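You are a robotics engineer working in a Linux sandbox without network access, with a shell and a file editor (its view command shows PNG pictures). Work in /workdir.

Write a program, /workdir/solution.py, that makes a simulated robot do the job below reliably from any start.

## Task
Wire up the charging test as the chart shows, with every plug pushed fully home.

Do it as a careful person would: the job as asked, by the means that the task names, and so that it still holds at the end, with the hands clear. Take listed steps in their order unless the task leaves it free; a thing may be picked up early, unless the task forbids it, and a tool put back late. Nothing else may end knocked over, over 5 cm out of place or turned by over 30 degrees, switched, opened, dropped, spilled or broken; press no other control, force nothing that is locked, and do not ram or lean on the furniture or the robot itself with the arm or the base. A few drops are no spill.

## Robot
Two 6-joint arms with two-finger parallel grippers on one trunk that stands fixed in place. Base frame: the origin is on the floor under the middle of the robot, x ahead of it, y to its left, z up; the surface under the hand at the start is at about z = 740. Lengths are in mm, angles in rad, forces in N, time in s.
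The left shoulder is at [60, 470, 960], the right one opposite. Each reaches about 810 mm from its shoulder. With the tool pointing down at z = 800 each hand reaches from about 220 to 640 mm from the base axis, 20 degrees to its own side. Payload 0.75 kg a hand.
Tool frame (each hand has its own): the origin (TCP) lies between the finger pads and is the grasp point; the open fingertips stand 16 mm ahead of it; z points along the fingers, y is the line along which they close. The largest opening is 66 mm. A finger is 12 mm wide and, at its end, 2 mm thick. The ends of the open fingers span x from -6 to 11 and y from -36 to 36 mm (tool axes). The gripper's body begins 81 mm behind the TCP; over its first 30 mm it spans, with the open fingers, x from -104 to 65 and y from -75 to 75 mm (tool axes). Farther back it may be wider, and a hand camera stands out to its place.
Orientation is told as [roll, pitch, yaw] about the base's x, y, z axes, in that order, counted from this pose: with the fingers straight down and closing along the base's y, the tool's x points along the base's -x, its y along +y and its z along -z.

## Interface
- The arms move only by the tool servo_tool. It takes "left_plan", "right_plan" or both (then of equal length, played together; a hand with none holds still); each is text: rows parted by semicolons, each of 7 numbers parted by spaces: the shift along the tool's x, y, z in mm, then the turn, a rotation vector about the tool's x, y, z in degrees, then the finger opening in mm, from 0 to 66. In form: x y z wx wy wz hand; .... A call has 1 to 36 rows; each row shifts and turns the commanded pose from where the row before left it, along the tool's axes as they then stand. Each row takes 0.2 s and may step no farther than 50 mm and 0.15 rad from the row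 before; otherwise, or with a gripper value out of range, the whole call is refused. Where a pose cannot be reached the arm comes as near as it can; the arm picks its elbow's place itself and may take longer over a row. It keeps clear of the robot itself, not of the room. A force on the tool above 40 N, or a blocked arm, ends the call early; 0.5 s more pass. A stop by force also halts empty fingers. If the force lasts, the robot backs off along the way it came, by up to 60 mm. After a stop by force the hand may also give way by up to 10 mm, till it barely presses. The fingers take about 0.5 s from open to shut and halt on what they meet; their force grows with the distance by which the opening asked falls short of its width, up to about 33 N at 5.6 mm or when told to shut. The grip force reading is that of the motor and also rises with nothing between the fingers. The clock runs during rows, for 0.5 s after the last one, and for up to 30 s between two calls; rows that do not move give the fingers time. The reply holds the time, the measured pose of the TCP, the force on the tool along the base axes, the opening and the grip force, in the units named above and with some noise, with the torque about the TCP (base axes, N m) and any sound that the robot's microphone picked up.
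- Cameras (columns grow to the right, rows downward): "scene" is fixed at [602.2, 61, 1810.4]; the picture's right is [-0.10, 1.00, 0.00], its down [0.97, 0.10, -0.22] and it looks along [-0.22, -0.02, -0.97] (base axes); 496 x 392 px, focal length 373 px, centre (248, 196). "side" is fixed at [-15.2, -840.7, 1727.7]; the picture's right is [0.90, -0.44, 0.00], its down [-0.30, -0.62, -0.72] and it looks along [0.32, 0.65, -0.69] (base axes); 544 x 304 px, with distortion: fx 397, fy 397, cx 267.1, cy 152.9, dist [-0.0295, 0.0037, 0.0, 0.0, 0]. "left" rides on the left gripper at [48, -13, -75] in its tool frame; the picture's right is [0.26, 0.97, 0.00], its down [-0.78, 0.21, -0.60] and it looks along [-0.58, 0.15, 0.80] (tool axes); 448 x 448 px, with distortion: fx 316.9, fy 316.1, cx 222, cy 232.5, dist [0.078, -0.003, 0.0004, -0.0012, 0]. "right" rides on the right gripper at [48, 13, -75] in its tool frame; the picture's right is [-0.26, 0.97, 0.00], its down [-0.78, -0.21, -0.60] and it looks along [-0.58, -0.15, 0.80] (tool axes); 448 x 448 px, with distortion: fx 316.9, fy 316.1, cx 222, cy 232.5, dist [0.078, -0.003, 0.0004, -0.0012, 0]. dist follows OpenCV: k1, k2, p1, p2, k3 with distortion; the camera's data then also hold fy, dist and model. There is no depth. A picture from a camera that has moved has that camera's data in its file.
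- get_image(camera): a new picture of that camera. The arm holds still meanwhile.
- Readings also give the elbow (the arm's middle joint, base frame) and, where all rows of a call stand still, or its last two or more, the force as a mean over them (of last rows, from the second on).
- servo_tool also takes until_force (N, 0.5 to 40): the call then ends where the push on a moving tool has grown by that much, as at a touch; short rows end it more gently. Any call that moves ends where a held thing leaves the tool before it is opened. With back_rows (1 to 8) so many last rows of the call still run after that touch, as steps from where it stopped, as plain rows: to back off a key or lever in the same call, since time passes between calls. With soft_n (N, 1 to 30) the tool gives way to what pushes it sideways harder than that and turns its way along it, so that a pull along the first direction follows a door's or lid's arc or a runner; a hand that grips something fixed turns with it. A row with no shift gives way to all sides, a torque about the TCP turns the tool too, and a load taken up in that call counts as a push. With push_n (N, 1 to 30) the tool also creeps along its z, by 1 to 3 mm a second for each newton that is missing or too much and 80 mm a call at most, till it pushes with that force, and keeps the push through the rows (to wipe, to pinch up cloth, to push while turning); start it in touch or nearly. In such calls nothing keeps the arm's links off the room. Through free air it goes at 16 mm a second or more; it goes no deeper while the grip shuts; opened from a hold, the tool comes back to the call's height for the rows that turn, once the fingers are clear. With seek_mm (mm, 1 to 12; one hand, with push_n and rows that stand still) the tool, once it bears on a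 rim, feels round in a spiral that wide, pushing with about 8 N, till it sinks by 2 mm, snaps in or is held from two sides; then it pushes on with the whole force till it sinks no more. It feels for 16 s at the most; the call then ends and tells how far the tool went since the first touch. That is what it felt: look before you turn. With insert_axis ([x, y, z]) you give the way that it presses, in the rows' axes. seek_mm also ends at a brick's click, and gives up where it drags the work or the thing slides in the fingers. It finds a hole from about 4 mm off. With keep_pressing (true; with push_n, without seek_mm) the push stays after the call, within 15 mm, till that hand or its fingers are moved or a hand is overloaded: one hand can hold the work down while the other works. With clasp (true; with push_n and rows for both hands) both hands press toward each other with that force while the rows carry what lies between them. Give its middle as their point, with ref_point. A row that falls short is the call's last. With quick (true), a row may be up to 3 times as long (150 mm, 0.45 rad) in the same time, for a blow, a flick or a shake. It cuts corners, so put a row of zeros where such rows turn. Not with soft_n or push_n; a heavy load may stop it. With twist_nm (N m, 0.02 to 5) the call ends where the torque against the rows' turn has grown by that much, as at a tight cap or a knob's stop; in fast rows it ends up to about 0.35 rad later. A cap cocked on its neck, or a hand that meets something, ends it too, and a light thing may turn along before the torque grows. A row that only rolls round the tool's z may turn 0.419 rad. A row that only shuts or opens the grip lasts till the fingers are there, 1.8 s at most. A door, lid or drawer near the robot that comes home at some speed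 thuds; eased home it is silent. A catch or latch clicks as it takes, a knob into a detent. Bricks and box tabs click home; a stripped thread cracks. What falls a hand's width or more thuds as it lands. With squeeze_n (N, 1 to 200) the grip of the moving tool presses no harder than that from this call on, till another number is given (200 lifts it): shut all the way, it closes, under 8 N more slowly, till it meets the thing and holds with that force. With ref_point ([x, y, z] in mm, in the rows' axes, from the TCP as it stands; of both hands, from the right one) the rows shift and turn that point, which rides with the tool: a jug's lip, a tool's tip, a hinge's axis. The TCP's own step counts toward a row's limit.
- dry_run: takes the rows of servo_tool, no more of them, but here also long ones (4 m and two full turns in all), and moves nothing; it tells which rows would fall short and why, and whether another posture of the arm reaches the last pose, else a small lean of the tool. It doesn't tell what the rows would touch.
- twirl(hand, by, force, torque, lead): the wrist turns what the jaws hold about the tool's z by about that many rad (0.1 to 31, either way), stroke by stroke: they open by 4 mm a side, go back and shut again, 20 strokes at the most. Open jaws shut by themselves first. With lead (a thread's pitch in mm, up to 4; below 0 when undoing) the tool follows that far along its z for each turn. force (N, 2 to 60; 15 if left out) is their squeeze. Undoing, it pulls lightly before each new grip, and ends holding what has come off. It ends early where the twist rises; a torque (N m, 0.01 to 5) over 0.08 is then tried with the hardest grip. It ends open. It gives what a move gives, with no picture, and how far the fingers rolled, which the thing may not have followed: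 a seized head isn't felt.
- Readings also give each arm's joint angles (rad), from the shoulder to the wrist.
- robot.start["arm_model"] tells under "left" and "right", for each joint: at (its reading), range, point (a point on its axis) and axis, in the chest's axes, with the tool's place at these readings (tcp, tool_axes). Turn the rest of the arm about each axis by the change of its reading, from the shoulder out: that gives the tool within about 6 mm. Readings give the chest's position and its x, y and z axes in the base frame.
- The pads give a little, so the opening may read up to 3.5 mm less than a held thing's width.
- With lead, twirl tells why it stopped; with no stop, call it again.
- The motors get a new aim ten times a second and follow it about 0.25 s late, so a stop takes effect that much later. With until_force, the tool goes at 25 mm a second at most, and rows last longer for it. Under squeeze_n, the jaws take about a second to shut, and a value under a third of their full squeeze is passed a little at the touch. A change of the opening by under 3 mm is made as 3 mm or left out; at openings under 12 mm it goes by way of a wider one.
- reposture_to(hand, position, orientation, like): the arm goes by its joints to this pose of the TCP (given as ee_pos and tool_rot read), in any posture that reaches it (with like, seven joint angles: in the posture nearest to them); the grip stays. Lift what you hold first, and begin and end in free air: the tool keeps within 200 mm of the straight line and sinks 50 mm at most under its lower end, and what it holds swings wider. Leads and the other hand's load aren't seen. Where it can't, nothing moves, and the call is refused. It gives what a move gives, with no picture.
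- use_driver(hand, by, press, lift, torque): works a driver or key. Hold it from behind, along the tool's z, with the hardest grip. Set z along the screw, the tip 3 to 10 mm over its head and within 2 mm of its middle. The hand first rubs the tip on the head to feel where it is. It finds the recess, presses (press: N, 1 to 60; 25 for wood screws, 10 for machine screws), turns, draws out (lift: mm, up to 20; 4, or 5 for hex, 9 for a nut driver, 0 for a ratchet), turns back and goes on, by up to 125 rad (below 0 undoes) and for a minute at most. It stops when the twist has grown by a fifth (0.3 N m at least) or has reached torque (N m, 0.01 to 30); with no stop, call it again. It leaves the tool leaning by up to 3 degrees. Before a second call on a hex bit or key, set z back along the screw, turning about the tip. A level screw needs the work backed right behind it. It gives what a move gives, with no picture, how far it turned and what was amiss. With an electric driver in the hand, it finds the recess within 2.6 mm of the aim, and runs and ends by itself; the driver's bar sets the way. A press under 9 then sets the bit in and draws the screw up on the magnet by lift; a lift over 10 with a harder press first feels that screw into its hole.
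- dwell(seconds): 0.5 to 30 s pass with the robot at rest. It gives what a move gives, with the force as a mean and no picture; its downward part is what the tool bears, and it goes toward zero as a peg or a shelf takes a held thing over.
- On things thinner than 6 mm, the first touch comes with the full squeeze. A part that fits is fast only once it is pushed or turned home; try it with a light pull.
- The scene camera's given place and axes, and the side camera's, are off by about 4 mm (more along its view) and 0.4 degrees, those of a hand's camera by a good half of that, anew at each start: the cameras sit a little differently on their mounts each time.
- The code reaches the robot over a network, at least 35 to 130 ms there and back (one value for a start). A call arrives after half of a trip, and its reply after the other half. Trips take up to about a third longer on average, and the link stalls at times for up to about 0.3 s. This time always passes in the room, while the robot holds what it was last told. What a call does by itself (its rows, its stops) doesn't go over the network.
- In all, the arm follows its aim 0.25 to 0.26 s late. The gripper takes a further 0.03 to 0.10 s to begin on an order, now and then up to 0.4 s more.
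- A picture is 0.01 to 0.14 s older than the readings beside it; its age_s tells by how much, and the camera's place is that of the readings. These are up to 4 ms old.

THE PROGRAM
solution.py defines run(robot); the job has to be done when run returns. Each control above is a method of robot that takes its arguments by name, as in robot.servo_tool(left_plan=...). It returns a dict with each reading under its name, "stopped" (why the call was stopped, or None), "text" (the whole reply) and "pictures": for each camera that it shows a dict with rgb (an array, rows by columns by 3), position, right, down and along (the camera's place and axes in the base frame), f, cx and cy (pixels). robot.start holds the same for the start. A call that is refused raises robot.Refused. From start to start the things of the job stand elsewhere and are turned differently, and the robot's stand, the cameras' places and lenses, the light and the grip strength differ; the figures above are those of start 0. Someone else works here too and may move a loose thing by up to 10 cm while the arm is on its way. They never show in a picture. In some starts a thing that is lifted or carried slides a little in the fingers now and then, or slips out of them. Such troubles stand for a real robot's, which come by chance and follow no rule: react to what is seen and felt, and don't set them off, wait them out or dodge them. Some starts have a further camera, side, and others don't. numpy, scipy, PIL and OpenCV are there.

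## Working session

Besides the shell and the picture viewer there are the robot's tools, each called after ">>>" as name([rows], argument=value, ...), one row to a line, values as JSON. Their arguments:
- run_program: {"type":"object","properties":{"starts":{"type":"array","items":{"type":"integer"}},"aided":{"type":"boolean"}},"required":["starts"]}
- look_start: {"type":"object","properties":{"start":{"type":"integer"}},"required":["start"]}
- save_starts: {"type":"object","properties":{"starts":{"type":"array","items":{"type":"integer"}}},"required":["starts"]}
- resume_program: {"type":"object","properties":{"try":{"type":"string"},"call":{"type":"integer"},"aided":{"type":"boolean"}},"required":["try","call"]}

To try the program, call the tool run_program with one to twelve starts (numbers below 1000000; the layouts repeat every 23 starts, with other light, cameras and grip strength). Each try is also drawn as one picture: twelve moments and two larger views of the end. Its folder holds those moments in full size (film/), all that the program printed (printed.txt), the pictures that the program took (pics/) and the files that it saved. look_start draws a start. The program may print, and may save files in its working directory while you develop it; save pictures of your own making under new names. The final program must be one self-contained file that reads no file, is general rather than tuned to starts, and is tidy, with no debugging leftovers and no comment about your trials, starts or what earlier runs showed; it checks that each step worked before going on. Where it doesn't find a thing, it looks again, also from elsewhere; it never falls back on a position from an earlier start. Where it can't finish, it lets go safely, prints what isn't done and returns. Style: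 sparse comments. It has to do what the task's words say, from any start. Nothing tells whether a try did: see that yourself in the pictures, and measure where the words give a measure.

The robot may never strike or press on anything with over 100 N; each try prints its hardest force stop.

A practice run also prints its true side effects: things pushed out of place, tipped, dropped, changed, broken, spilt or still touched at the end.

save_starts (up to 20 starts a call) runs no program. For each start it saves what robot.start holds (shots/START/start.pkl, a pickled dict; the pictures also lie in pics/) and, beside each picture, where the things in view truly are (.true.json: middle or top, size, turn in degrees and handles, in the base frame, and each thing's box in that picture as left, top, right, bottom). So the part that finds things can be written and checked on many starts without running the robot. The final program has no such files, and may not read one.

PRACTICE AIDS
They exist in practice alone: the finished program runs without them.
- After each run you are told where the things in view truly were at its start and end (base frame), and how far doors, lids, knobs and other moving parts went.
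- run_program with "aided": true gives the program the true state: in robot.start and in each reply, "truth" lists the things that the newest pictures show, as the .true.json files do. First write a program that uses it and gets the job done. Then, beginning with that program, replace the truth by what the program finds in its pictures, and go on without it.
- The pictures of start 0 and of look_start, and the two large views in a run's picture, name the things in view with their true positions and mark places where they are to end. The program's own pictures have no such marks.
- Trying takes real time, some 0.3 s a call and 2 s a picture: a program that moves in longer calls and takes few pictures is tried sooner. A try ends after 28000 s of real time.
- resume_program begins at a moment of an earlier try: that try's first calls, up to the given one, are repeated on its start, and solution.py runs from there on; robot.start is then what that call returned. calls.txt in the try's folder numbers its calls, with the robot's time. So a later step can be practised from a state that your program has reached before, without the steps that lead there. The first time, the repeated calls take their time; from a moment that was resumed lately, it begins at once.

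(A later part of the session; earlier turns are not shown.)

View /workdir/v/a.png

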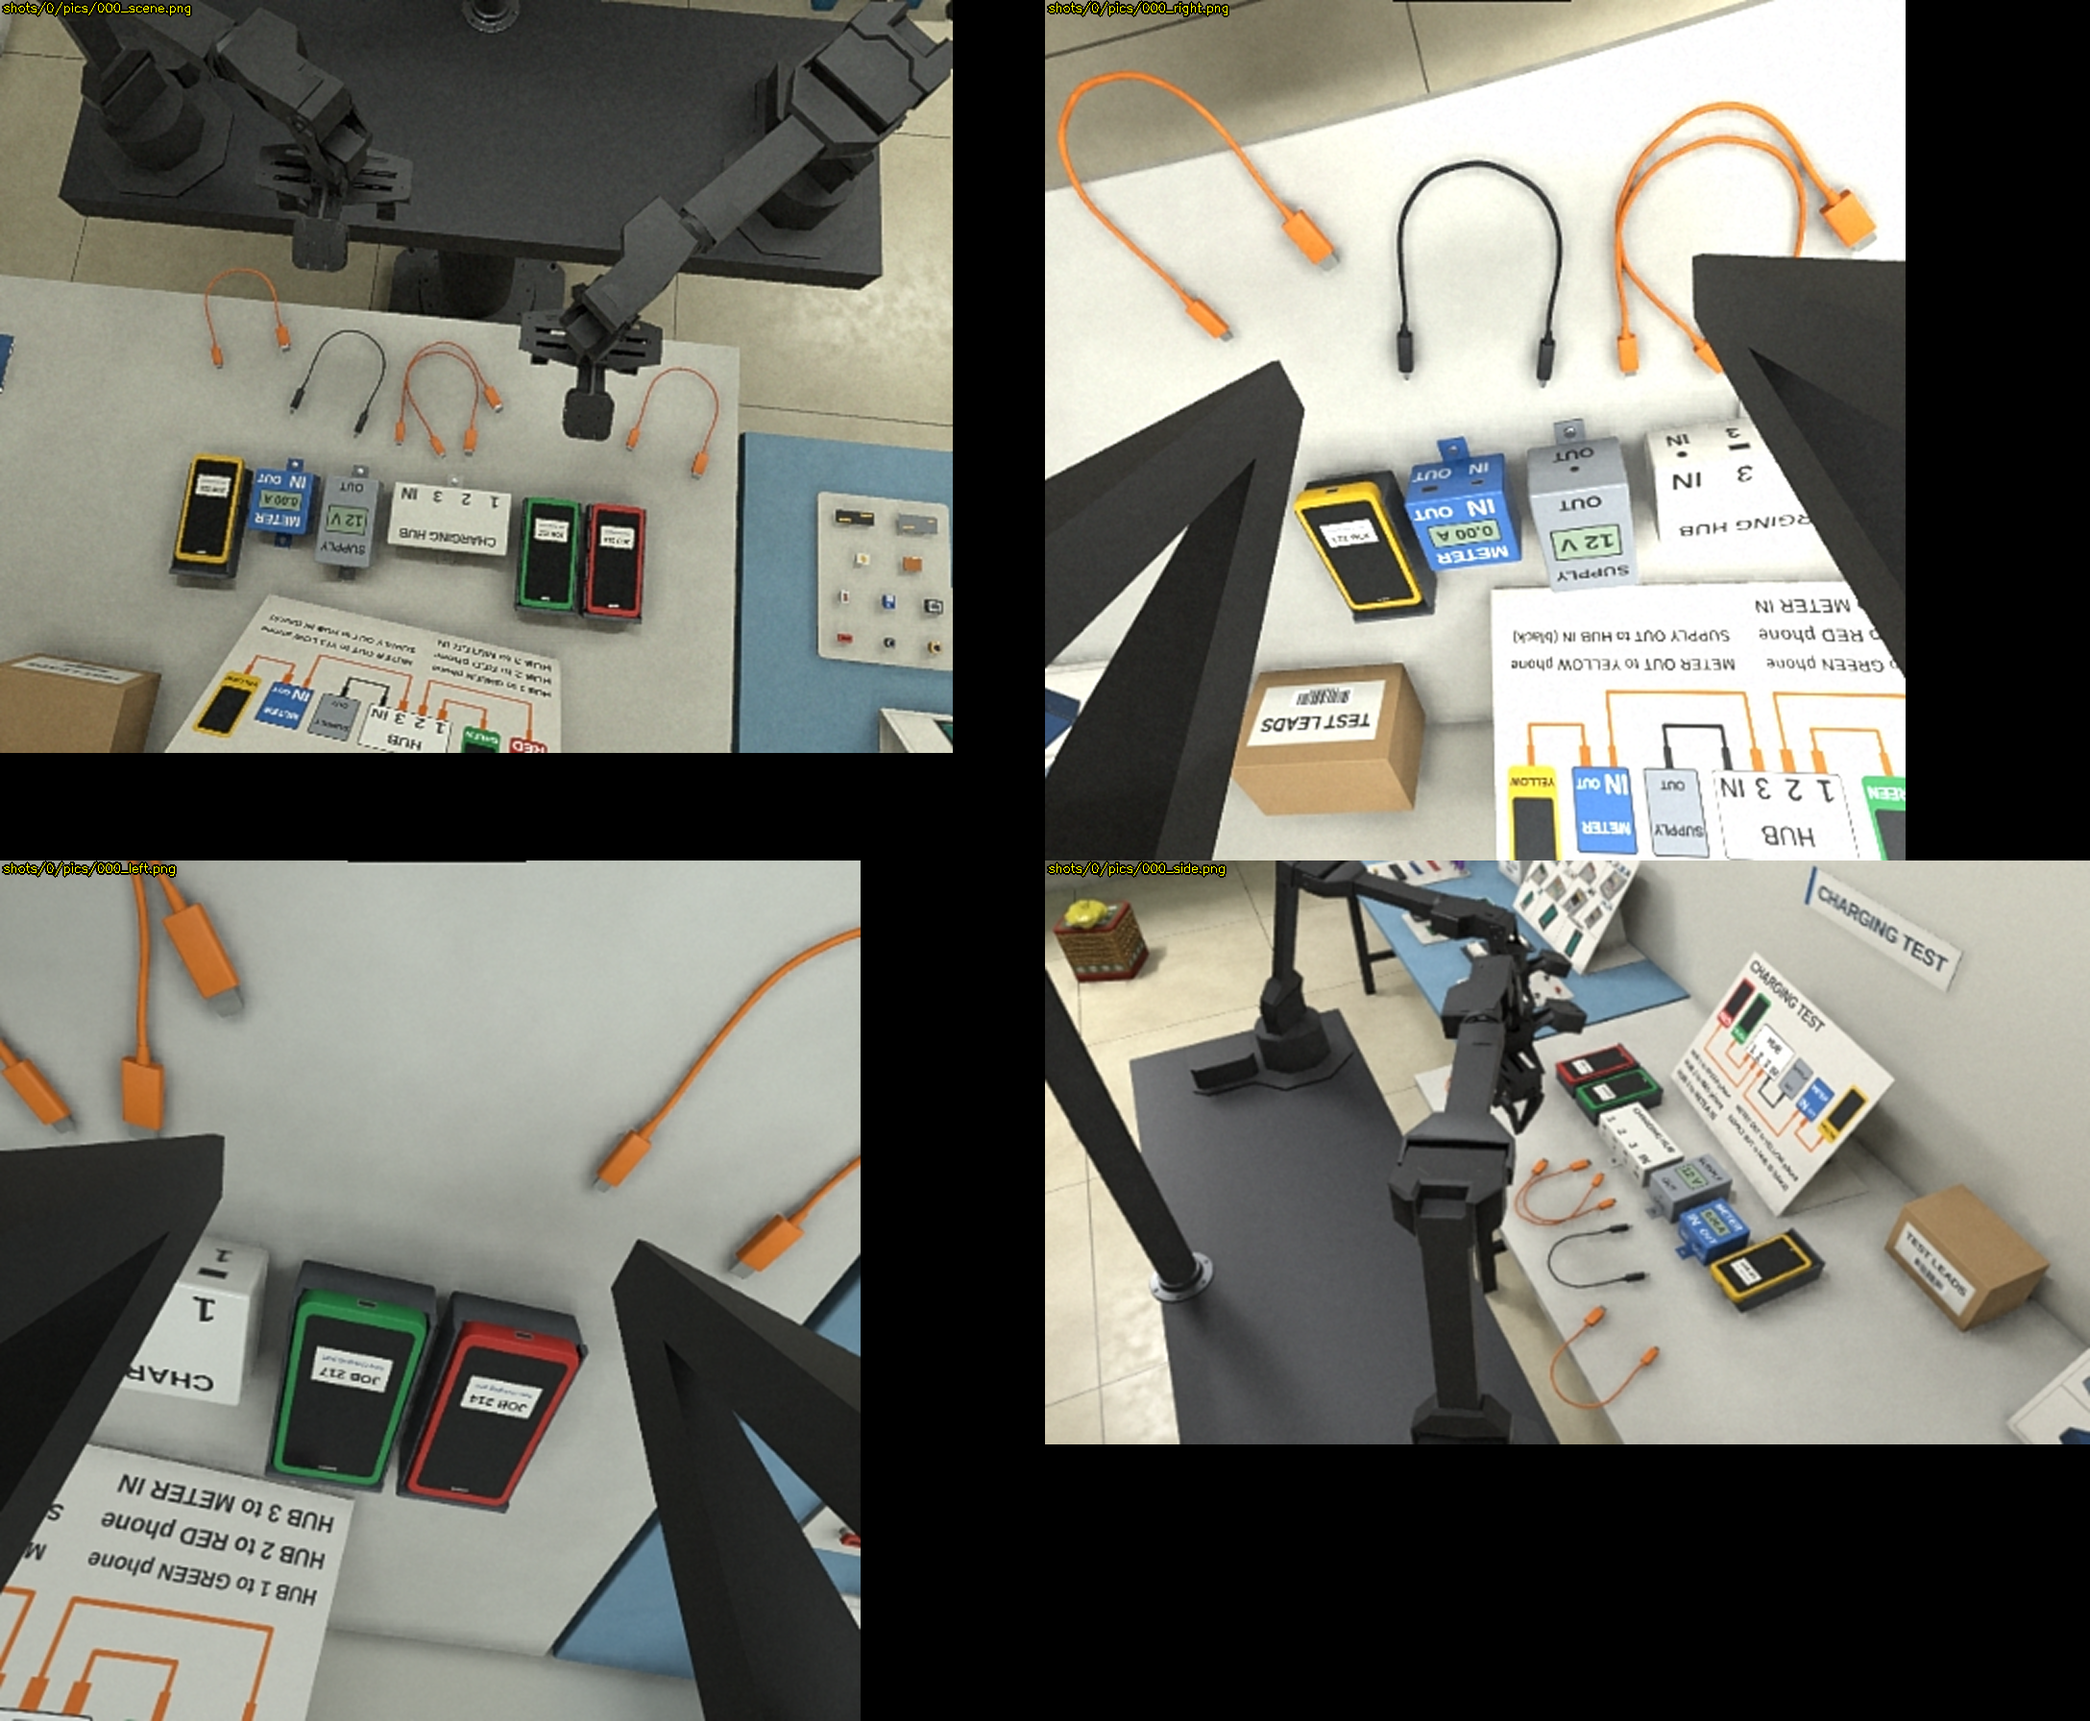

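View /workdir/v/b.png

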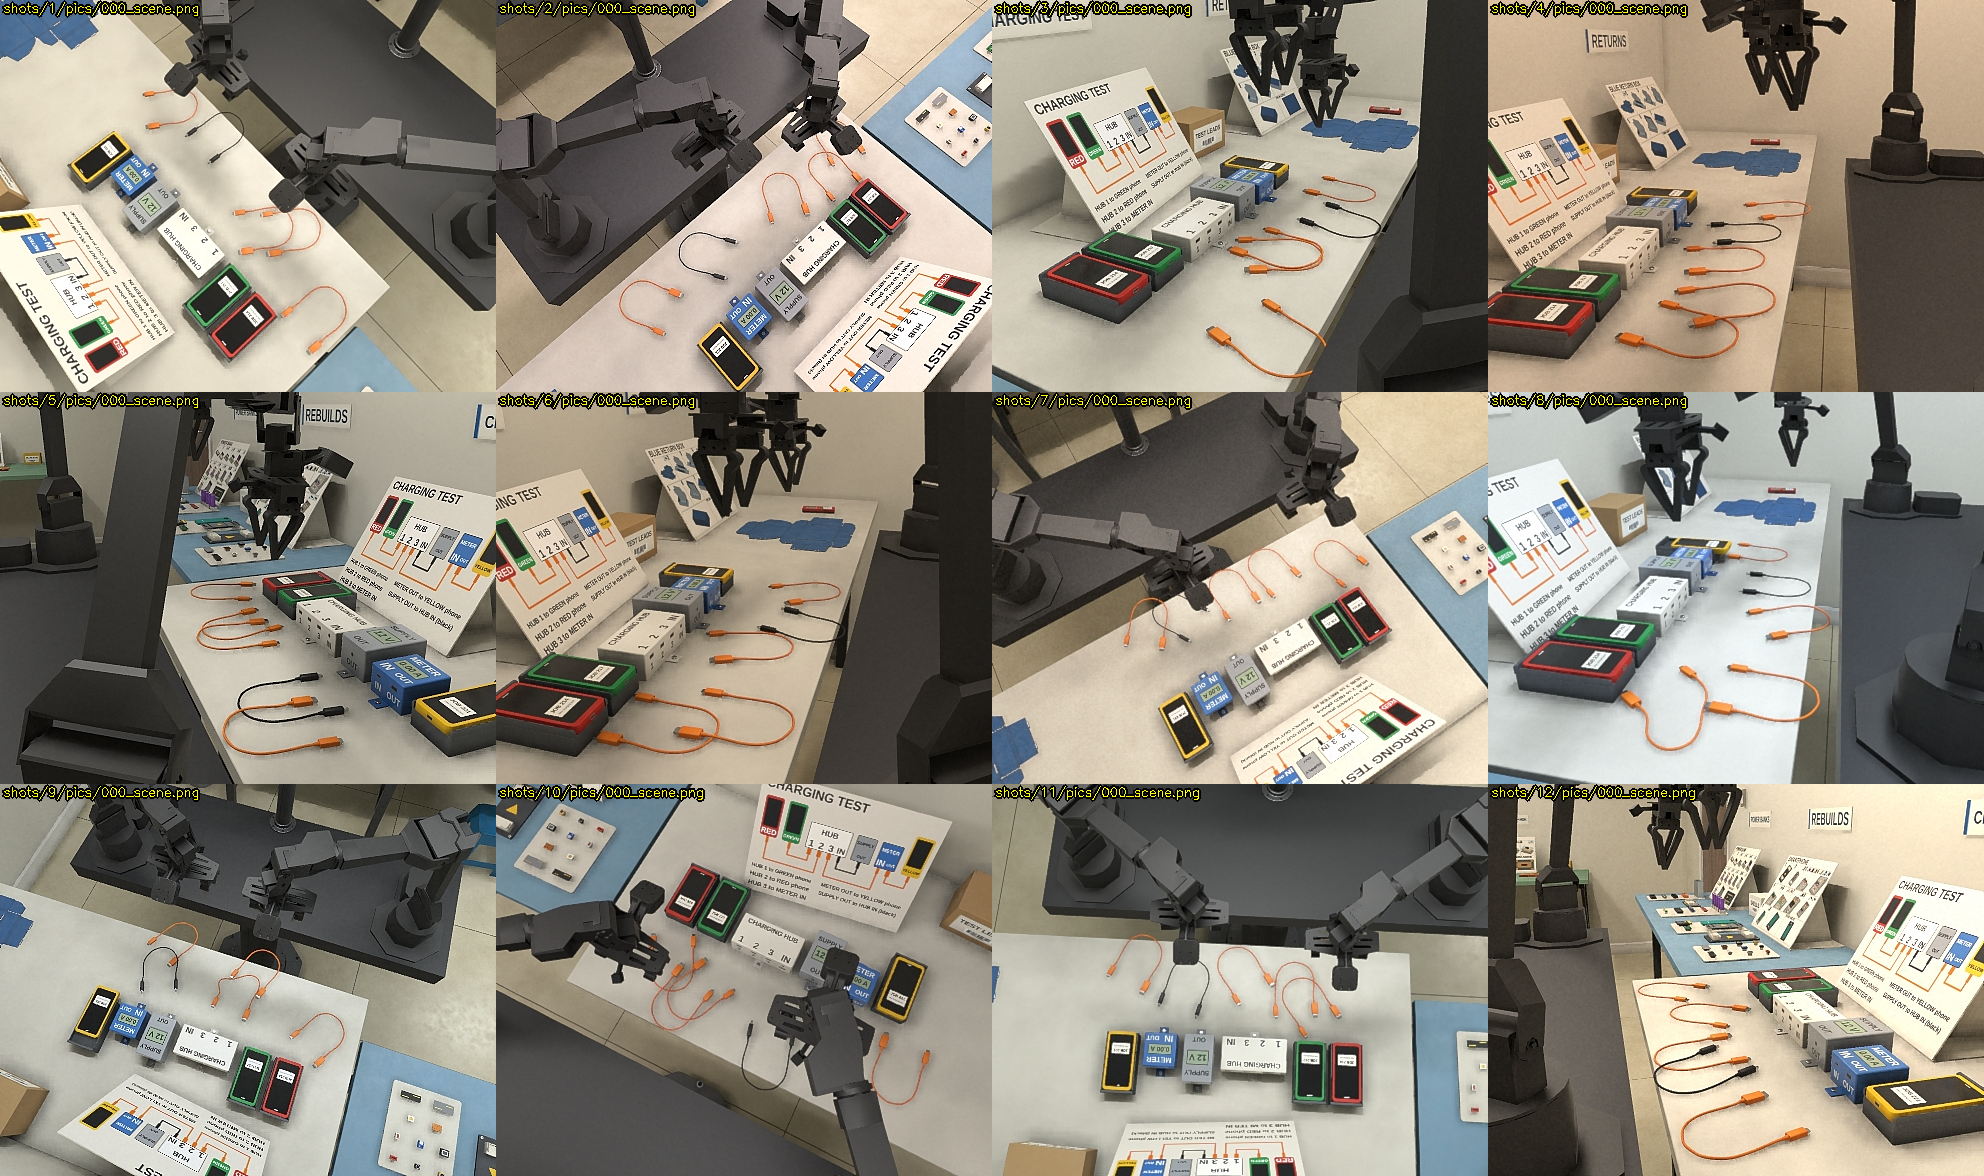

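View /workdir/v/c.png

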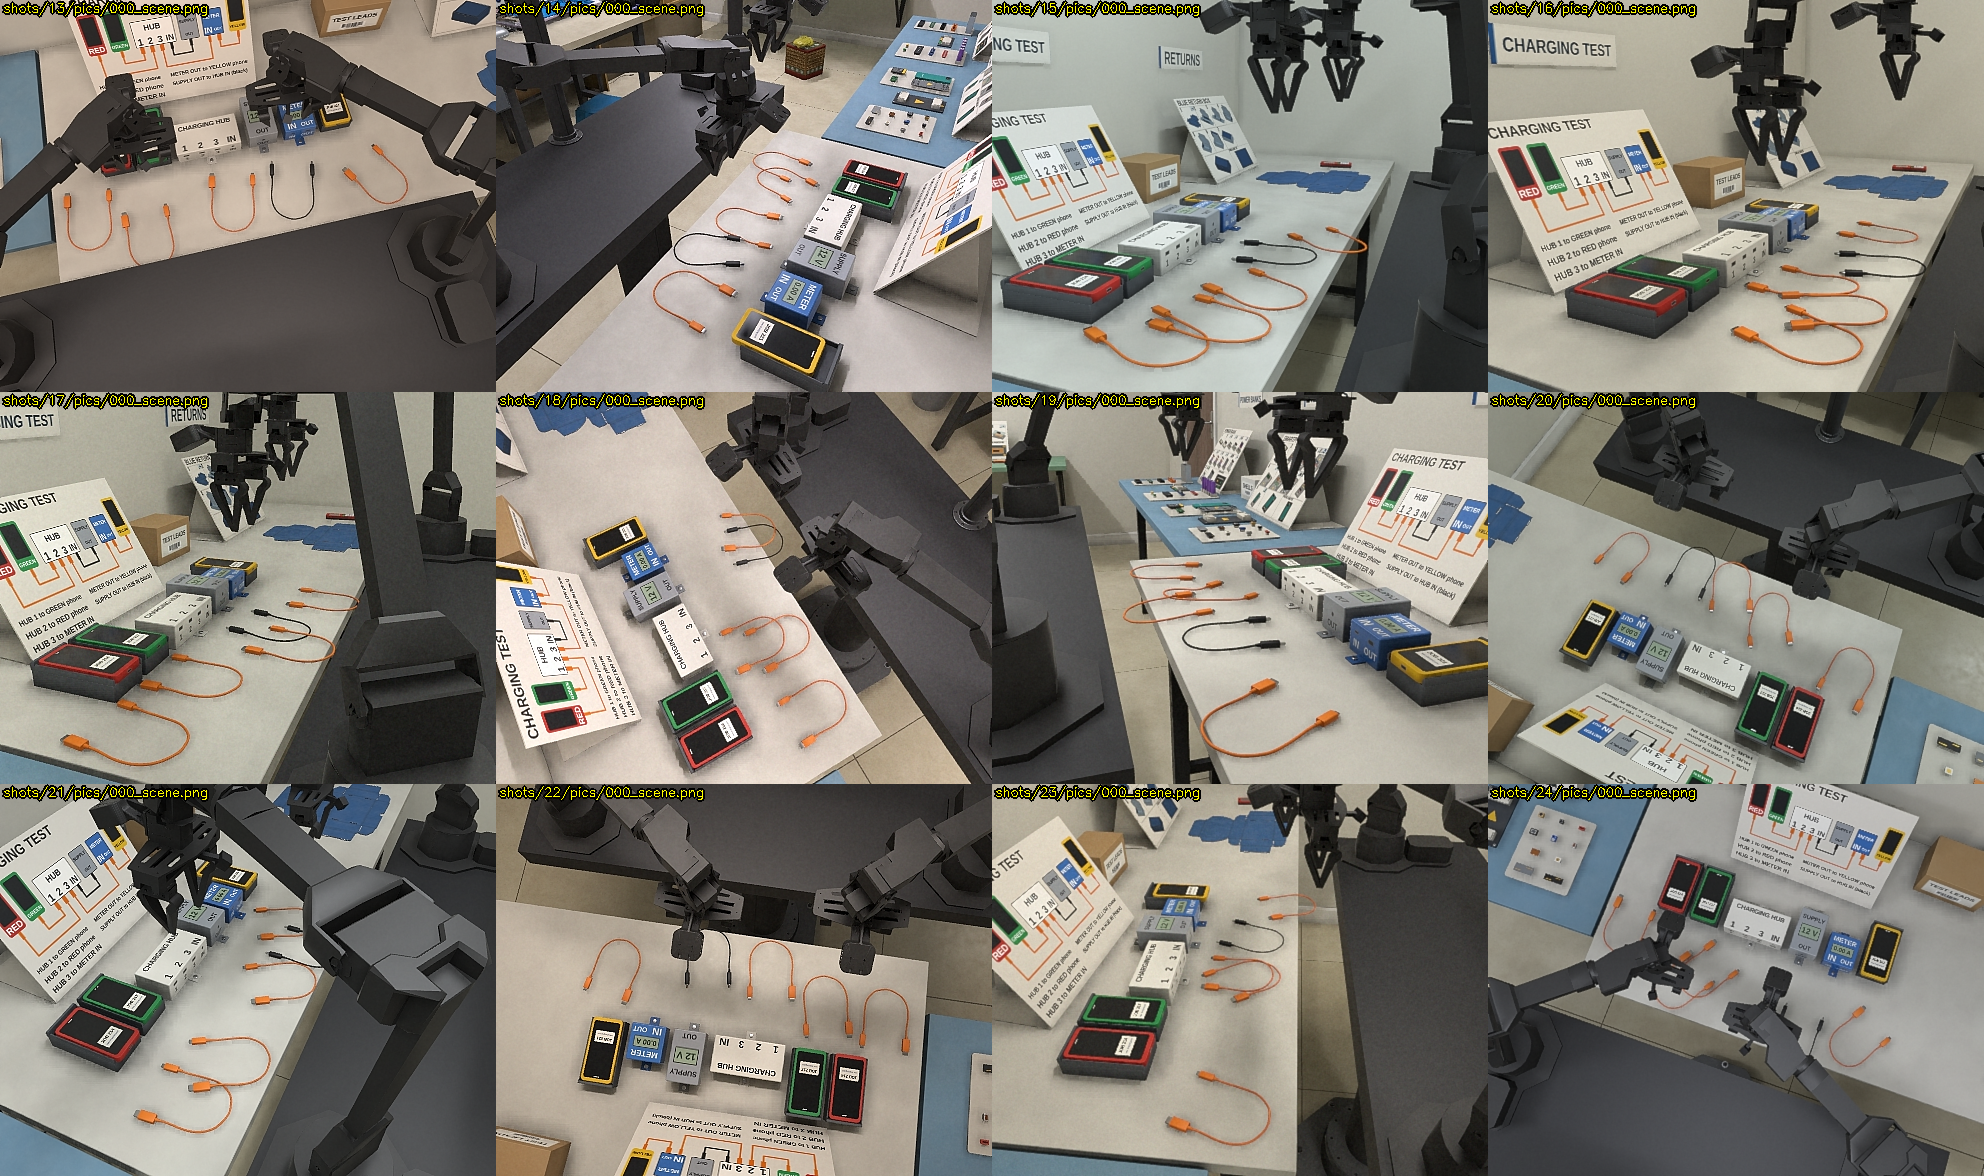

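```bash
cd /workdir; cat > st.py <<'EOF'
import json,pickle,glob,numpy as np
for s in range(40):
    T={}
    best=None
    for c in ['scene','side','left','right']:
        try: d=json.load(open(f'shots/{s}/pics/000_{c}.true.json'))
        except: continue
        if best is None or len(d['things'])>len(best): best=d['things']
    d=pickle.load(open(f'shots/{s}/start.pkl','rb'))
    o=f'{s:2d} '
    for t in best:
        if 'plug' in t['name'] or 'phone' in t['name']:
            c=t['centre']; o+=f"{t['name'][0]}({c[0]:.0f},{c[1]:.0f},{c[2]:.0f},{t.get('yaw',0)+90:.0f},{t.get('tilt',0)})"
    print(o)
for s in range(0,40,3):
    d=pickle.load(open(f'shots/{s}/start.pkl','rb'))
    p=d['pictures']
    print(s,d['chest position'],d['left_ee_pos'],d['right_ee_pos'],d['arm_model']['left']['point'][1],[(c,p[c]['rgb'].shape[:2],p[c]['f'],p[c]['cx'],p[c]['cy'],p[c].get('dist',[0])[0]) for c in ('left','right')], list(p))
EOF
python3 st.py
```

```text
 0 w(466,376,744,-16,90)n(437,277,744,-16,90)w(398,66,744,34,90)n(477,-9,744,36,90)w(466,36,744,-2,90)n(463,-69,744,2,90)w(336,-265,744,22,90)n(376,-361,744,22,90)r(457,-130,745,-15,90)r(431,-230,745,-15,90)c(611,163,776,0,0)
 1 w(523,408,744,-4,90)n(515,304,744,-4,90)w(438,175,744,-33,90)n(382,87,745,-32,87)w(489,123,744,-32,90)n(434,35,744,-32,90)w(448,-317,744,-31,90)n(394,-406,744,-31,90)r(386,-125,745,-2,90)r(381,-229,745,-2,90)c(611,163,776,0,0)
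 2 w(409,324,744,-19,90)n(375,225,745,-19,87)w(466,242,744,-8,90)n(452,139,744,-8,90)w(429,55,744,-29,90)n(378,-36,744,-29,90)w(352,-366,744,26,90)n(398,-460,744,26,90)r(350,-162,745,31,90)r(403,-252,745,31,90)c(561,113,776,0,0)
 3 w(347,255,744,-21,90)n(311,157,744,-21,90)w(375,76,744,29,90)n(442,-11,744,32,90)w(433,34,744,-7,90)n(411,-70,744,-3,90)w(407,-294,744,-5,90)n(399,-398,744,-5,90)r(364,-137,745,-12,90)r(342,-239,745,-12,90)c(561,-318,776,0,0)
 4 w(479,192,744,-13,90)n(455,90,744,-13,90)w(392,132,745,29,88)n(443,41,744,29,90)w(445,-31,744,18,90)n(477,-130,744,18,90)w(357,-340,744,30,90)n(410,-429,744,30,90)r(426,-171,745,20,90)r(462,-269,745,20,90)c(611,-368,776,0,0)
 5 w(479,414,744,-25,90)n(436,320,744,-25,90)w(421,244,744,10,90)n(439,142,744,10,90)w(418,182,744,-10,90)n(401,77,744,-6,90)w(372,-129,744,-6,90)n(360,-232,744,-7,90)r(414,-66,745,-6,90)r(403,-170,745,-6,90)c(561,-268,776,0,0)
 6 w(469,254,744,-1,90)n(469,150,744,-1,90)w(371,212,745,1,88)n(374,107,744,1,90)w(396,5,744,25,90)n(440,-89,744,25,90)w(330,-282,744,35,90)n(391,-367,744,35,90)r(352,-133,745,-13,90)r(328,-235,745,-13,90)c(561,163,776,0,0)
 7 w(475,424,744,15,90)n(502,324,744,15,90)w(400,227,744,10,90)n(418,124,744,10,90)w(407,79,744,2,90)n(411,-25,744,2,90)w(386,-224,745,-36,87)n(325,-308,744,-36,90)r(355,-71,745,30,90)r(408,-160,745,30,90)c(611,213,776,0,0)
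 8 w(339,377,744,-3,90)n(333,273,744,-3,90)w(469,384,744,-35,90)n(409,299,744,-35,90)w(285,156,744,33,90)n(342,69,744,33,90)w(453,-240,744,-4,90)n(446,-344,744,-4,90)r(373,-23,745,2,90)r(376,-127,745,2,90)c(561,355,776,0,0)
 9 w(510,336,744,-32,90)n(456,247,744,-32,90)w(447,93,744,-4,90)n(439,-11,744,-4,90)w(367,112,744,-19,90)n(333,14,744,-19,90)w(359,-184,744,-26,90)n(313,-278,744,-26,90)r(428,-143,745,22,90)r(468,-239,745,22,90)c(611,163,776,0,0)
10 w(464,191,744,27,90)n(511,99,744,26,90)w(424,95,745,-9,88)n(399,-5,744,-11,89)w(463,52,746,-24,87)n(425,-49,744,-26,90)w(486,-434,744,3,90)n(492,-538,744,3,90)r(369,-133,745,14,90)r(393,-234,745,14,90)c(611,63,776,0,0)
11 w(401,183,744,35,90)n(460,98,744,35,90)w(399,127,744,6,90)n(409,24,744,6,90)w(323,4,744,34,90)n(382,-82,744,34,90)w(362,-331,744,-23,90)n(321,-426,744,-23,90)r(419,-183,745,-15,90)r(393,-284,745,-15,90)c(561,113,776,0,0)
12 w(385,278,744,-37,90)n(322,195,744,-37,90)w(436,104,744,-38,90)n(373,21,744,-38,90)w(359,-32,744,5,90)n(369,-135,744,5,90)w(356,-259,744,15,90)n(383,-359,744,15,90)r(327,-83,745,25,90)r(370,-178,745,24,90)c(561,113,776,0,0)
13 w(398,346,744,-4,90)n(391,242,744,-4,90)w(316,211,744,1,90)n(318,107,744,1,90)w(370,-19,744,-11,90)n(351,-122,744,-11,90)w(309,-366,744,28,90)n(359,-458,744,28,90)r(368,-177,745,-13,90)r(345,-278,745,-13,90)c(511,113,776,0,0)
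14 w(370,323,744,-10,90)n(351,220,744,-10,89)w(422,237,744,-19,90)n(388,139,744,-19,90)w(390,62,744,12,90)n(412,-39,744,12,90)w(402,-191,744,-6,90)n(393,-291,744,-5,90)r(342,-51,745,15,90)r(378,-121,745,26,90)c(541,-268,776,0,0)
15 w(516,323,744,-26,90)n(471,229,744,-23,90)w(451,269,745,-10,90)n(432,167,744,-9,90)w(436,125,744,-24,90)n(393,31,744,-24,90)w(385,-200,744,-37,90)n(322,-283,744,-37,90)r(436,-18,745,12,90)r(457,-119,745,12,90)c(611,163,776,0,0)
16 w(391,236,744,-18,90)n(358,137,744,-18,90)w(334,183,745,29,87)n(385,92,744,29,90)w(446,83,744,-9,90)n(430,-19,744,-9,90)w(400,-272,744,-7,90)n(387,-375,744,-7,90)r(325,-41,745,22,90)r(363,-138,745,22,90)c(561,163,776,0,0)
17 w(482,352,744,-8,90)n(469,249,744,-7,90)w(466,187,744,0,90)n(466,83,744,0,90)w(353,11,744,-5,90)n(341,-96,745,-7,88)w(342,-239,744,1,90)n(344,-343,744,1,90)r(417,-62,745,-9,90)r(401,-165,745,-9,90)c(561,113,776,0,0)
18 w(436,263,744,1,90)n(438,159,744,1,90)w(425,75,744,-1,90)n(425,-28,744,-3,89)w(485,46,744,-4,90)n(477,-58,744,-5,90)w(358,-263,744,-24,90)n(316,-358,744,-24,90)r(352,-208,745,-14,90)r(327,-309,745,-14,90)c(611,63,776,0,0)
19 w(413,237,744,-21,90)n(377,139,744,-20,90)w(423,82,744,28,90)n(472,-10,744,28,90)w(350,33,745,9,88)n(364,-70,744,8,90)w(372,-357,744,25,90)n(417,-451,744,25,90)r(443,-136,745,-8,90)r(428,-239,745,-8,90)c(611,-418,776,0,0)
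20 w(520,330,744,-10,90)n(502,227,744,-10,90)w(422,115,744,29,90)n(472,23,744,29,90)w(380,-16,744,22,90)n(421,-112,744,19,90)w(440,-369,744,-12,90)n(419,-471,744,-12,90)r(401,-152,745,3,90)r(399,-256,745,-1,90)c(611,113,776,0,0)
21 w(393,452,744,6,90)n(405,349,744,6,90)w(335,364,745,30,87)n(388,274,744,30,90)w(317,127,744,33,90)n(378,43,744,35,90)w(386,-65,744,30,90)n(438,-155,744,30,90)r(344,-14,746,1,88)r(338,-118,746,-1,88)c(554,355,776,0,0)
22 w(497,391,744,0,90)n(498,287,744,0,90)w(475,253,744,10,90)n(494,150,744,10,90)w(408,104,744,7,90)n(422,1,744,8,90)w(477,-298,744,-10,90)n(460,-401,744,-10,90)r(398,-54,745,9,90)r(413,-157,745,9,90)c(611,163,776,0,0)
23 w(466,376,744,-16,90)n(437,277,744,-16,90)w(398,66,744,34,90)n(477,-9,744,36,90)w(466,36,744,-2,90)n(463,-69,744,2,90)w(336,-265,744,22,90)n(376,-361,744,22,90)r(457,-130,745,-15,90)r(431,-230,745,-15,90)c(598,-318,776,0,0)
24 w(523,408,744,-4,90)n(515,304,744,-4,90)w(438,175,744,-33,90)n(382,87,745,-32,87)w(489,123,744,-32,90)n(434,35,744,-32,90)w(448,-317,744,-31,90)n(394,-406,744,-31,90)r(386,-125,745,-2,90)r(381,-229,745,-2,90)c(611,163,776,0,0)
25 w(409,324,744,-19,90)n(375,225,745,-19,87)w(466,242,744,-8,90)n(452,139,744,-8,90)w(429,55,744,-29,90)n(378,-36,744,-29,90)w(353,-366,744,26,90)n(398,-460,744,26,90)r(350,-162,745,31,90)r(403,-251,745,31,90)c(561,-368,776,0,0)
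26 w(347,255,744,-21,90)n(311,157,744,-21,90)w(375,76,744,29,90)n(442,-11,744,32,90)w(433,34,744,-7,90)n(411,-70,744,-3,90)w(407,-294,744,-5,90)n(399,-398,744,-5,90)r(364,-137,745,-12,90)r(342,-239,745,-12,90)c(561,-318,776,0,0)
27 w(479,192,744,-13,90)n(455,90,744,-13,90)w(392,132,745,29,88)n(443,41,744,29,90)w(445,-31,744,18,90)n(477,-130,744,18,90)w(357,-340,744,30,90)n(410,-429,744,30,90)r(426,-171,745,20,90)r(462,-269,745,20,90)c(611,113,776,0,0)
28 w(479,414,744,-25,90)n(436,320,744,-25,90)w(421,244,744,10,90)n(438,142,744,10,90)w(418,182,744,-10,90)n(401,77,744,-6,90)w(372,-128,744,-6,90)n(360,-232,744,-7,90)r(414,-66,745,-6,90)r(403,-170,745,-6,90)c(561,305,776,0,0)
29 w(469,254,744,-1,90)n(469,150,744,-1,90)w(371,212,745,1,88)n(374,107,744,1,90)w(396,5,744,25,90)n(440,-89,744,25,90)w(330,-282,744,35,90)n(391,-367,744,35,90)r(352,-133,745,-13,90)r(328,-235,745,-13,90)c(561,163,776,0,0)
30 w(475,424,744,15,90)n(502,324,744,15,90)w(400,227,744,10,90)n(418,124,744,10,90)w(407,79,744,2,90)n(411,-25,744,2,90)w(386,-224,745,-36,87)n(325,-308,744,-36,90)r(355,-71,745,30,90)r(408,-160,745,30,90)c(611,213,776,0,0)
31 w(339,377,744,-3,90)n(333,273,744,-3,90)w(469,384,744,-35,90)n(409,299,744,-35,90)w(285,156,744,33,90)n(342,69,744,33,90)w(453,-240,744,-4,90)n(446,-344,744,-4,90)r(373,-23,745,2,90)r(376,-127,745,2,90)c(561,263,776,0,0)
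32 w(511,336,744,-32,90)n(456,247,744,-32,90)w(447,93,744,-4,90)n(439,-11,744,-4,90)w(367,112,744,-19,90)n(333,14,744,-19,90)w(358,-184,744,-26,90)n(313,-278,744,-26,90)r(428,-143,745,22,90)r(468,-239,745,22,90)c(611,255,776,0,0)
33 w(464,191,744,27,90)n(511,98,744,26,90)w(424,95,745,-9,88)n(399,-5,744,-11,89)w(463,51,746,-24,87)n(425,-49,744,-26,90)w(486,-434,744,3,90)n(492,-538,744,3,90)r(369,-133,745,14,90)r(393,-235,745,14,90)c(611,-418,776,0,0)
34 w(401,183,744,35,90)n(460,98,744,35,90)w(399,127,744,6,90)n(409,24,744,6,90)w(323,4,744,34,90)n(382,-82,744,34,90)w(362,-331,744,-23,90)n(321,-426,744,-23,90)r(419,-183,745,-15,90)r(393,-284,745,-15,90)c(561,113,776,0,0)
35 w(385,279,744,-37,90)n(322,195,744,-37,90)w(436,104,744,-38,90)n(373,22,744,-37,90)w(359,-32,744,5,90)n(369,-135,744,5,90)w(356,-258,744,15,90)n(383,-359,744,15,90)r(327,-83,745,25,90)r(370,-177,745,24,90)c(561,-368,776,0,0)
36 w(398,346,744,-4,90)n(391,242,744,-4,90)w(316,211,744,1,90)n(318,107,744,1,90)w(370,-19,744,-11,90)n(351,-122,744,-11,90)w(309,-366,744,28,90)n(359,-458,744,28,90)r(368,-177,745,-13,90)r(345,-278,745,-13,90)c(511,-368,776,0,0)
37 w(369,323,744,-10,90)n(351,220,744,-10,89)w(422,237,744,-19,90)n(388,139,744,-19,90)w(390,62,744,12,90)n(412,-39,744,12,90)w(402,-191,744,-6,90)n(393,-291,744,-5,90)r(342,-51,745,15,90)r(378,-121,745,26,90)c(541,-268,776,0,0)
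38 w(516,323,744,-26,90)n(471,229,744,-23,90)w(451,269,745,-10,90)n(432,167,744,-9,90)w(436,125,744,-24,90)n(393,31,744,-24,90)w(385,-200,744,-37,90)n(322,-283,744,-37,90)r(436,-18,745,12,90)r(457,-119,745,12,90)c(611,163,776,0,0)
39 w(391,236,744,-18,90)n(358,137,744,-18,90)w(334,183,745,29,87)n(385,92,744,29,90)w(446,83,744,-9,90)n(430,-19,744,-9,90)w(400,-272,744,-7,90)n(387,-375,744,-7,90)r(325,-41,745,22,90)r(363,-138,745,22,90)c(561,-318,776,0,0)
0 [-0.1, -0.1, 960.0] [384.0, 163.3, 977.6] [263.6, -117.7, 1069.3] [60.0, 470.0, 0.0] [('left', (448, 448), 316.9, 222.0, 232.5, np.float64(0.078)), ('right', (448, 448), 316.9, 222.0, 232.5, np.float64(0.078))] ['scene', 'right', 'left', 'side']
3 [0.1, 0.1, 960.0] [310.9, 169.5, 1087.1] [333.5, -114.6, 978.4] [60.0, 470.0, 0.0] [('left', (448, 448), 316.9, 222.0, 232.5, np.float64(0.078)), ('right', (448, 448), 316.9, 222.0, 232.5, np.float64(0.078))] ['scene', 'right', 'left', 'side']
6 [0.0, 0.1, 959.9] [318.0, 154.9, 1056.5] [318.9, -152.9, 1029.3] [60.0, 470.0, 0.0] [('left', (448, 448), 316.9, 222.0, 232.5, np.float64(0.078)), ('right', (448, 448), 316.9, 222.0, 232.5, np.float64(0.078))] ['scene', 'right', 'left', 'side']
9 [0.0, 0.0, 960.0] [270.2, 103.3, 1063.2] [270.2, -103.6, 1067.7] [60.0, 470.0, 0.0] [('left', (448, 448), 316.9, 222.0, 232.5, np.float64(0.078)), ('right', (448, 448), 316.9, 222.0, 232.5, np.float64(0.078))] ['scene', 'right', 'left', 'side']
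12 [0.2, 0.0, 959.9] [278.7, 77.9, 1058.6] [314.5, -161.0, 1103.5] [60.0, 470.0, 0.0] [('left', (448, 448), 316.9, 222.0, 232.5, np.float64(0.078)), ('right', (448, 448), 316.9, 222.0, 232.5, np.float64(0.078))] ['scene', 'right', 'left', 'side']
15 [0.0, 0.0, 960.0] [329.8, 128.6, 1041.3] [275.7, -83.8, 1053.3] [60.0, 470.0, 0.0] [('left', (448, 448), 316.9, 222.0, 232.5, np.float64(0.078)), ('right', (448, 448), 316.9, 222.0, 232.5, np.float64(0.078))] ['scene', 'right', 'left', 'side']
18 [0.0, -0.0, 959.9] [287.7, 25.2, 1049.6] [303.9, -180.9, 1101.6] [60.0, 470.0, 0.0] [('left', (448, 448), 316.9, 222.0, 232.5, np.float64(0.078)), ('right', (448, 448), 316.9, 222.0, 232.5, np.float64(0.078))] ['scene', 'right', 'left', 'side']
21 [-0.2, -0.1, 960.1] [351.1, 322.6, 1109.5] [286.8, -20.1, 1048.2] [60.0, 470.0, 0.0] [('left', (448, 448), 316.9, 222.0, 232.5, np.float64(0.078)), ('right', (448, 448), 316.9, 222.0, 232.5, np.float64(0.078))] ['scene', 'right', 'left', 'side']
24 [0.2, -0.2, 960.2] [315.2, 160.1, 1036.0] [277.3, -80.4, 1053.5] [60.0, 470.0, 0.0] [('left', (448, 448), 316.9, 222.0, 232.5, np.float64(0.078)), ('right', (448, 448), 316.9, 222.0, 232.5, np.float64(0.078))] ['scene', 'right', 'left', 'side']
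27 [-0.2, 0.1, 959.9] [343.0, 83.4, 977.2] [317.9, -155.0, 1058.8] [60.0, 470.0, 0.0] [('left', (448, 448), 316.9, 222.0, 232.5, np.float64(0.078)), ('right', (448, 448), 316.9, 222.0, 232.5, np.float64(0.078))] ['scene', 'right', 'left', 'side']
30 [-0.0, -0.1, 959.8] [338.5, 245.2, 1024.9] [347.0, -58.9, 1006.9] [60.0, 470.0, 0.0] [('left', (448, 448), 316.9, 222.0, 232.5, np.float64(0.078)), ('right', (448, 448), 316.9, 222.0, 232.5, np.float64(0.078))] ['scene', 'right', 'left', 'side']
33 [-0.1, -0.0, 960.1] [284.5, 52.3, 1065.7] [403.3, -311.6, 1021.2] [60.0, 470.0, 0.0] [('left', (448, 448), 316.9, 222.0, 232.5, np.float64(0.078)), ('right', (448, 448), 316.9, 222.0, 232.5, np.float64(0.078))] ['scene', 'right', 'left', 'side']
36 [0.1, 0.2, 960.1] [344.0, 81.1, 1028.2] [372.3, -187.9, 978.6] [60.0, 470.0, 0.0] [('left', (448, 448), 316.9, 222.0, 232.5, np.float64(0.078)), ('right', (448, 448), 316.9, 222.0, 232.5, np.float64(0.078))] ['scene', 'right', 'left', 'side']
39 [0.1, -0.0, 960.2] [263.5, 120.8, 1067.4] [337.4, -102.0, 1046.2] [60.0, 470.0, 0.0] [('left', (448, 448), 316.9, 222.0, 232.5, np.float64(0.078)), ('right', (448, 448), 316.9, 222.0, 232.5, np.float64(0.078))] ['scene', 'right', 'left', 'side']
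```

```bash
cd /workdir; cat > lib0.py <<'EOF'
import math, time, pickle, os
import numpy as np, cv2
from scipy.spatial.transform import Rotation as Rot
R0=np.diag([-1.,1,-1])
def rpy2R(r): return Rot.from_euler('xyz',r).as_matrix()@R0
def R2rpy(R): return Rot.from_matrix(R@R0).as_euler('xyz')
def ori(tilt,yaw=0,roll=0): return Rot.from_euler('z',yaw,degrees=True).as_matrix()@Rot.from_euler('x',roll,degrees=True).as_matrix()@rpy2R([0,-math.radians(tilt),0])
class Bot:
    def __init__(s,robot):
        s.r=robot; s.last=robot.start; s.log=[robot.start]
        s.cmd={h:s.pose(h) for h in('left','right')}
        s.w={h:66. for h in s.cmd}
    def pose(s,h): return np.array(s.last[h+'_ee_pos']),rpy2R(s.last[h+'_tool_rot'])
    def note(s,r,tag):
        s.last=r; r=dict(r); r['tag']=tag; r['cmd']=dict(s.cmd); s.log.append(r)
    def rows(s,h,p,R,w,step=30,astep=0.1,hold=0):
        p0,Ra=s.cmd[h]; rv=Rot.from_matrix(Ra.T@R).as_rotvec()
        n=max(1,int(math.ceil(max(np.linalg.norm(p-p0)/step,np.linalg.norm(rv)/astep))))
        out=[]
        for i in range(n):
            Ri=Ra@Rot.from_rotvec(rv*i/n).as_matrix()
            out.append([*(Ri.T@(p-p0)/n),*np.degrees(rv/n),w])
        out+=[[0]*6+[w]]*hold
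        return out
    def move(s,h,p=None,R=None,w=None,step=30,hold=0,tag='',**kw):
        p=s.cmd[h][0] if p is None else np.array(p,float); R=s.cmd[h][1] if R is None else R
        w=s.w[h] if w is None else w
        rows=s.rows(h,p,R,w,step,hold=hold); t=time.time()
        for i in range(0,len(rows),36):
            r=s.r.servo_tool(**{h+'_plan':'; '.join(' '.join('%.3f'%v for v in x) for x in rows[i:i+36])},**kw)
        s.cmd[h]=(p,R); s.w[h]=w; s.note(r,tag)
        q,Q=s.pose(h)
        print('%s %s t=%.1f cmd=%s err=%s aerr=%s F=%s w=%.1f g=%.1f stop=%s real=%.1f pics=%s'%(tag,h,r['clock'],p.round(1),(q-p).round(1),np.degrees(Rot.from_matrix(Q@R.T).as_rotvec()).round(2),r[h+'_contact_force'],r[h+'_width'],r[h+'_gripper_force'],r['stopped'],time.time()-t,list(r.get('pictures',{}))))
        return r
    def pic(s,c,tag=''):
        t=time.time(); r=s.r.get_image(camera=c); s.note(r,tag); print('pic',c,tag,len(s.log)-1,'real %.1f'%(time.time()-t)); return r['pictures'][c]
    def save(s): pickle.dump(s.log,open('log.pkl','wb'))
EOF
cat > e1.py <<'EOF'
def run(robot):
    print(os.getcwd(), [m for m in dir(robot) if not m.startswith('_')])
    b=Bot(robot)
    r=b.move('left',[400,130,900],ori(40)); print(r['text']); print(list(r))
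    b.pic('left'); print(b.last['text'], list(b.last))
    b.move('left',hold=3); 
    b.move('left',[470,210,810],ori(40)); b.pic('left')
    b.move('left',[500,163,790],ori(40)); b.pic('left')
    b.move('left',[500,255,790],ori(40)); b.pic('left')
    b.move('left',[470,30,810],ori(40)); b.pic('left')
    b.move('left',[495,30,785],ori(40)); b.pic('left')
    b.move('left',[470,150,900],ori(55)); b.pic('left')
    b.move('left',[400,300,950],ori(20)); b.pic('left')
    b.move('right',[400,-150,900],ori(40)); b.pic('right')
    b.move('right',[480,-70,800],ori(40)); b.pic('right')
    b.move('right',[490,-150,790],ori(40)); b.pic('right')
    b.move('right',[490,-230,790],ori(40)); b.pic('right')
    b.move('right',[490,-318,790],ori(40)); b.pic('right')
    b.move('right',[470,-100,930],ori(50)); b.pic('right')
    b.pic('scene')
    b.save()
EOF
cat lib0.py e1.py > solution.py
```

```text
(no output)
```

>>> run_program(starts=[0], aided=true)

```text
start 0: the program ran to its end; ended at 25 s after 30 calls; force stops 0; side effects: none; picture: runs/003_start0/film.png
truly, at the start (base frame, mm): charging lead middle [366.0, 351.0, 742.0]; wide plug middle [466.0, 376.0, 744.0], turned -106.0 degrees; narrow plug middle [437.0, 277.0, 744.0], turned -106.0 degrees; charging lead middle [367.0, -25.0, 742.0]; wide plug middle [398.0, 66.0, 744.0], turned -56.0 degrees; narrow plug middle [477.0, -9.0, 744.0], turned -54.0 degrees; charging lead middle [376.0, -16.0, 743.0]; wide plug middle [466.0, 36.0, 744.0], turned -92.0 degrees; narrow plug middle [463.0, -69.0, 744.0], turned -88.0 degrees; charging lead middle [274.0, -347.0, 741.0]; wide plug middle [336.0, -265.0, 744.0], turned -68.0 degrees; narrow plug middle [376.0, -361.0, 744.0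], turned -68.0 degrees; power lead middle [357.0, -157.0, 742.0]; round plug middle [457.0, -130.0, 745.0], turned -105.0 degrees; round plug middle [431.0, -230.0, 745.0], turned -105.0 degrees; cased phone middle [611.0, 163.0, 776.0], turned -90.0 degrees
truly, at the end (base frame, mm): charging lead middle [366.0, 351.0, 742.0]; wide plug middle [466.0, 376.0, 744.0], turned -106.0 degrees; narrow plug middle [437.0, 277.0, 744.0], turned -106.0 degrees; charging lead middle [367.0, -25.0, 742.0]; wide plug middle [398.0, 66.0, 744.0], turned -56.0 degrees; narrow plug middle [477.0, -9.0, 744.0], turned -54.0 degrees; charging lead middle [376.0, -16.0, 743.0]; wide plug middle [466.0, 36.0, 744.0], turned -92.0 degrees; narrow plug middle [463.0, -69.0, 744.0], turned -88.0 degrees; charging lead middle [274.0, -347.0, 741.0]; wide plug middle [336.0, -265.0, 744.0], turned -68.0 degrees; narrow plug middle [376.0, -361.0, 744.0], turned -68.0 degrees; power lead middle [357.0, -157.0, 742.0]; round plug middle [457.0, -130.0, 745.0], turned -105.0 degrees; round plug middle [431.0, -230.0, 745.0], turned -105.0 degrees; cased phone middle [611.0, 255.0, 776.0], turned -90.0 degrees
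per_force', 'right_joint angles', 'right_elbow', "left joints allow a turn about the tool's z of", 'chest position', 'chest axes', 'truth', 'pictures']
pic left  2 real 1.4
taken ['stopped', 'text', 'taken', 'truth', 'pictures']
 left t=3.6 cmd=[400. 130. 900.] err=[ 2.4 -0.9  5.2] aerr=[-0.61 -0.28  0.29] F=[1.2, 0.4, 3.1] w=66.1 g=0.0 stop=None real=0.9 pics=[]
 left t=5.2 cmd=[470. 210. 810.] err=[ 1.8 -2.9  5.5] aerr=[-0.61 -0.51 -0.12] F=[0.4, -1.1, 1.9] w=66.1 g=0.1 stop=None real=0.9 pics=[]
pic left  5 real 0.8
 left t=6.2 cmd=[500. 163. 790.] err=[-2.3  2.   0.8] aerr=[-0.31  0.12  0.14] F=[-3.9, 4.8, 1.4] w=66.1 g=0.0 stop=None real=0.6 pics=[]
pic left  7 real 0.6
 left t=7.6 cmd=[500. 255. 790.] err=[ 0.5 -2.2 -5.1] aerr=[-0.09  0.47 -0.19] F=[4.7, -3.3, -3.0] w=66.1 g=0.0 stop=None real=1.3 pics=[]
pic left  9 real 0.6
 left t=9.8 cmd=[470.  30. 810.] err=[-1.   2.7  0.7] aerr=[-0.09  0.01  0.04] F=[-5.1, 6.9, 1.4] w=66.1 g=0.0 stop=None real=1.4 pics=[]
pic left  11 real 0.7
 left t=10.8 cmd=[495.  30. 785.] err=[-1.3  3.2  0.9] aerr=[0.13 0.12 0.11] F=[-6.4, 7.8, 1.6] w=66.1 g=0.0 stop=None real=0.9 pics=[]
pic left  13 real 1.0
 left t=12.8 cmd=[470. 150. 900.] err=[ 0.8 -2.9 -3.8] aerr=[ 0.33  0.51 -0.33] F=[4.3, -5.7, -2.3] w=66.1 g=0.1 stop=None real=1.1 pics=[]
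pic left  15 real 0.6
 left t=14.9 cmd=[400. 300. 950.] err=[ 1.6 -2.5 -2. ] aerr=[-0.38 -0.4   0.26] F=[4.5, -3.4, -0.7] w=66.1 g=0.0 stop=None real=1.1 pics=[]
pic left  17 real 0.8
 right t=17.1 cmd=[ 400. -150.  900.] err=[-1.4  4.1  6.6] aerr=[ 0.62  0.41 -0.12] F=[0.5, 0.2, 2.5] w=66.1 g=0.0 stop=None real=1.5 pics=[]
pic right  19 real 0.8
 right t=18.9 cmd=[480. -70. 800.] err=[-3.2 -0.5  1.8] aerr=[0.22 0.41 0.01] F=[-5.6, -6.7, 1.7] w=66.1 g=0.1 stop=None real=1.2 pics=[]
pic right  21 real 0.7
 right t=20.1 cmd=[ 490. -150.  790.] err=[-2.8 -0.9 -7.7] aerr=[-0.4   0.98 -0.21] F=[4.0, 5.1, -4.5] w=66.1 g=0.1 stop=None real=1.1 pics=[]
pic right  23 real 0.6
 right t=21.3 cmd=[ 490. -230.  790.] err=[-1.4  2.1 -7.4] aerr=[ 0.05  0.87 -0.19] F=[4.9, 3.7, -3.9] w=66.1 g=0.0 stop=None real=1.1 pics=[]
pic right  25 real 0.7
 right t=22.5 cmd=[ 490. -318.  790.] err=[-0.1  3.3 -7.9] aerr=[ 0.49  0.92 -0.23] F=[4.8, 2.9, -3.5] w=66.1 g=0.2 stop=None real=0.9 pics=[]
pic right  27 real 0.7
 right t=25.1 cmd=[ 470. -100.  930.] err=[-2.3 -2.7  0.2] aerr=[ 0.33  0.32 -0.41] F=[-4.0, -5.2, 0.5] w=66.1 g=0.1 stop=None real=2.7 pics=[]
pic right  29 real 0.6
pic scene  30 real 0.5
```

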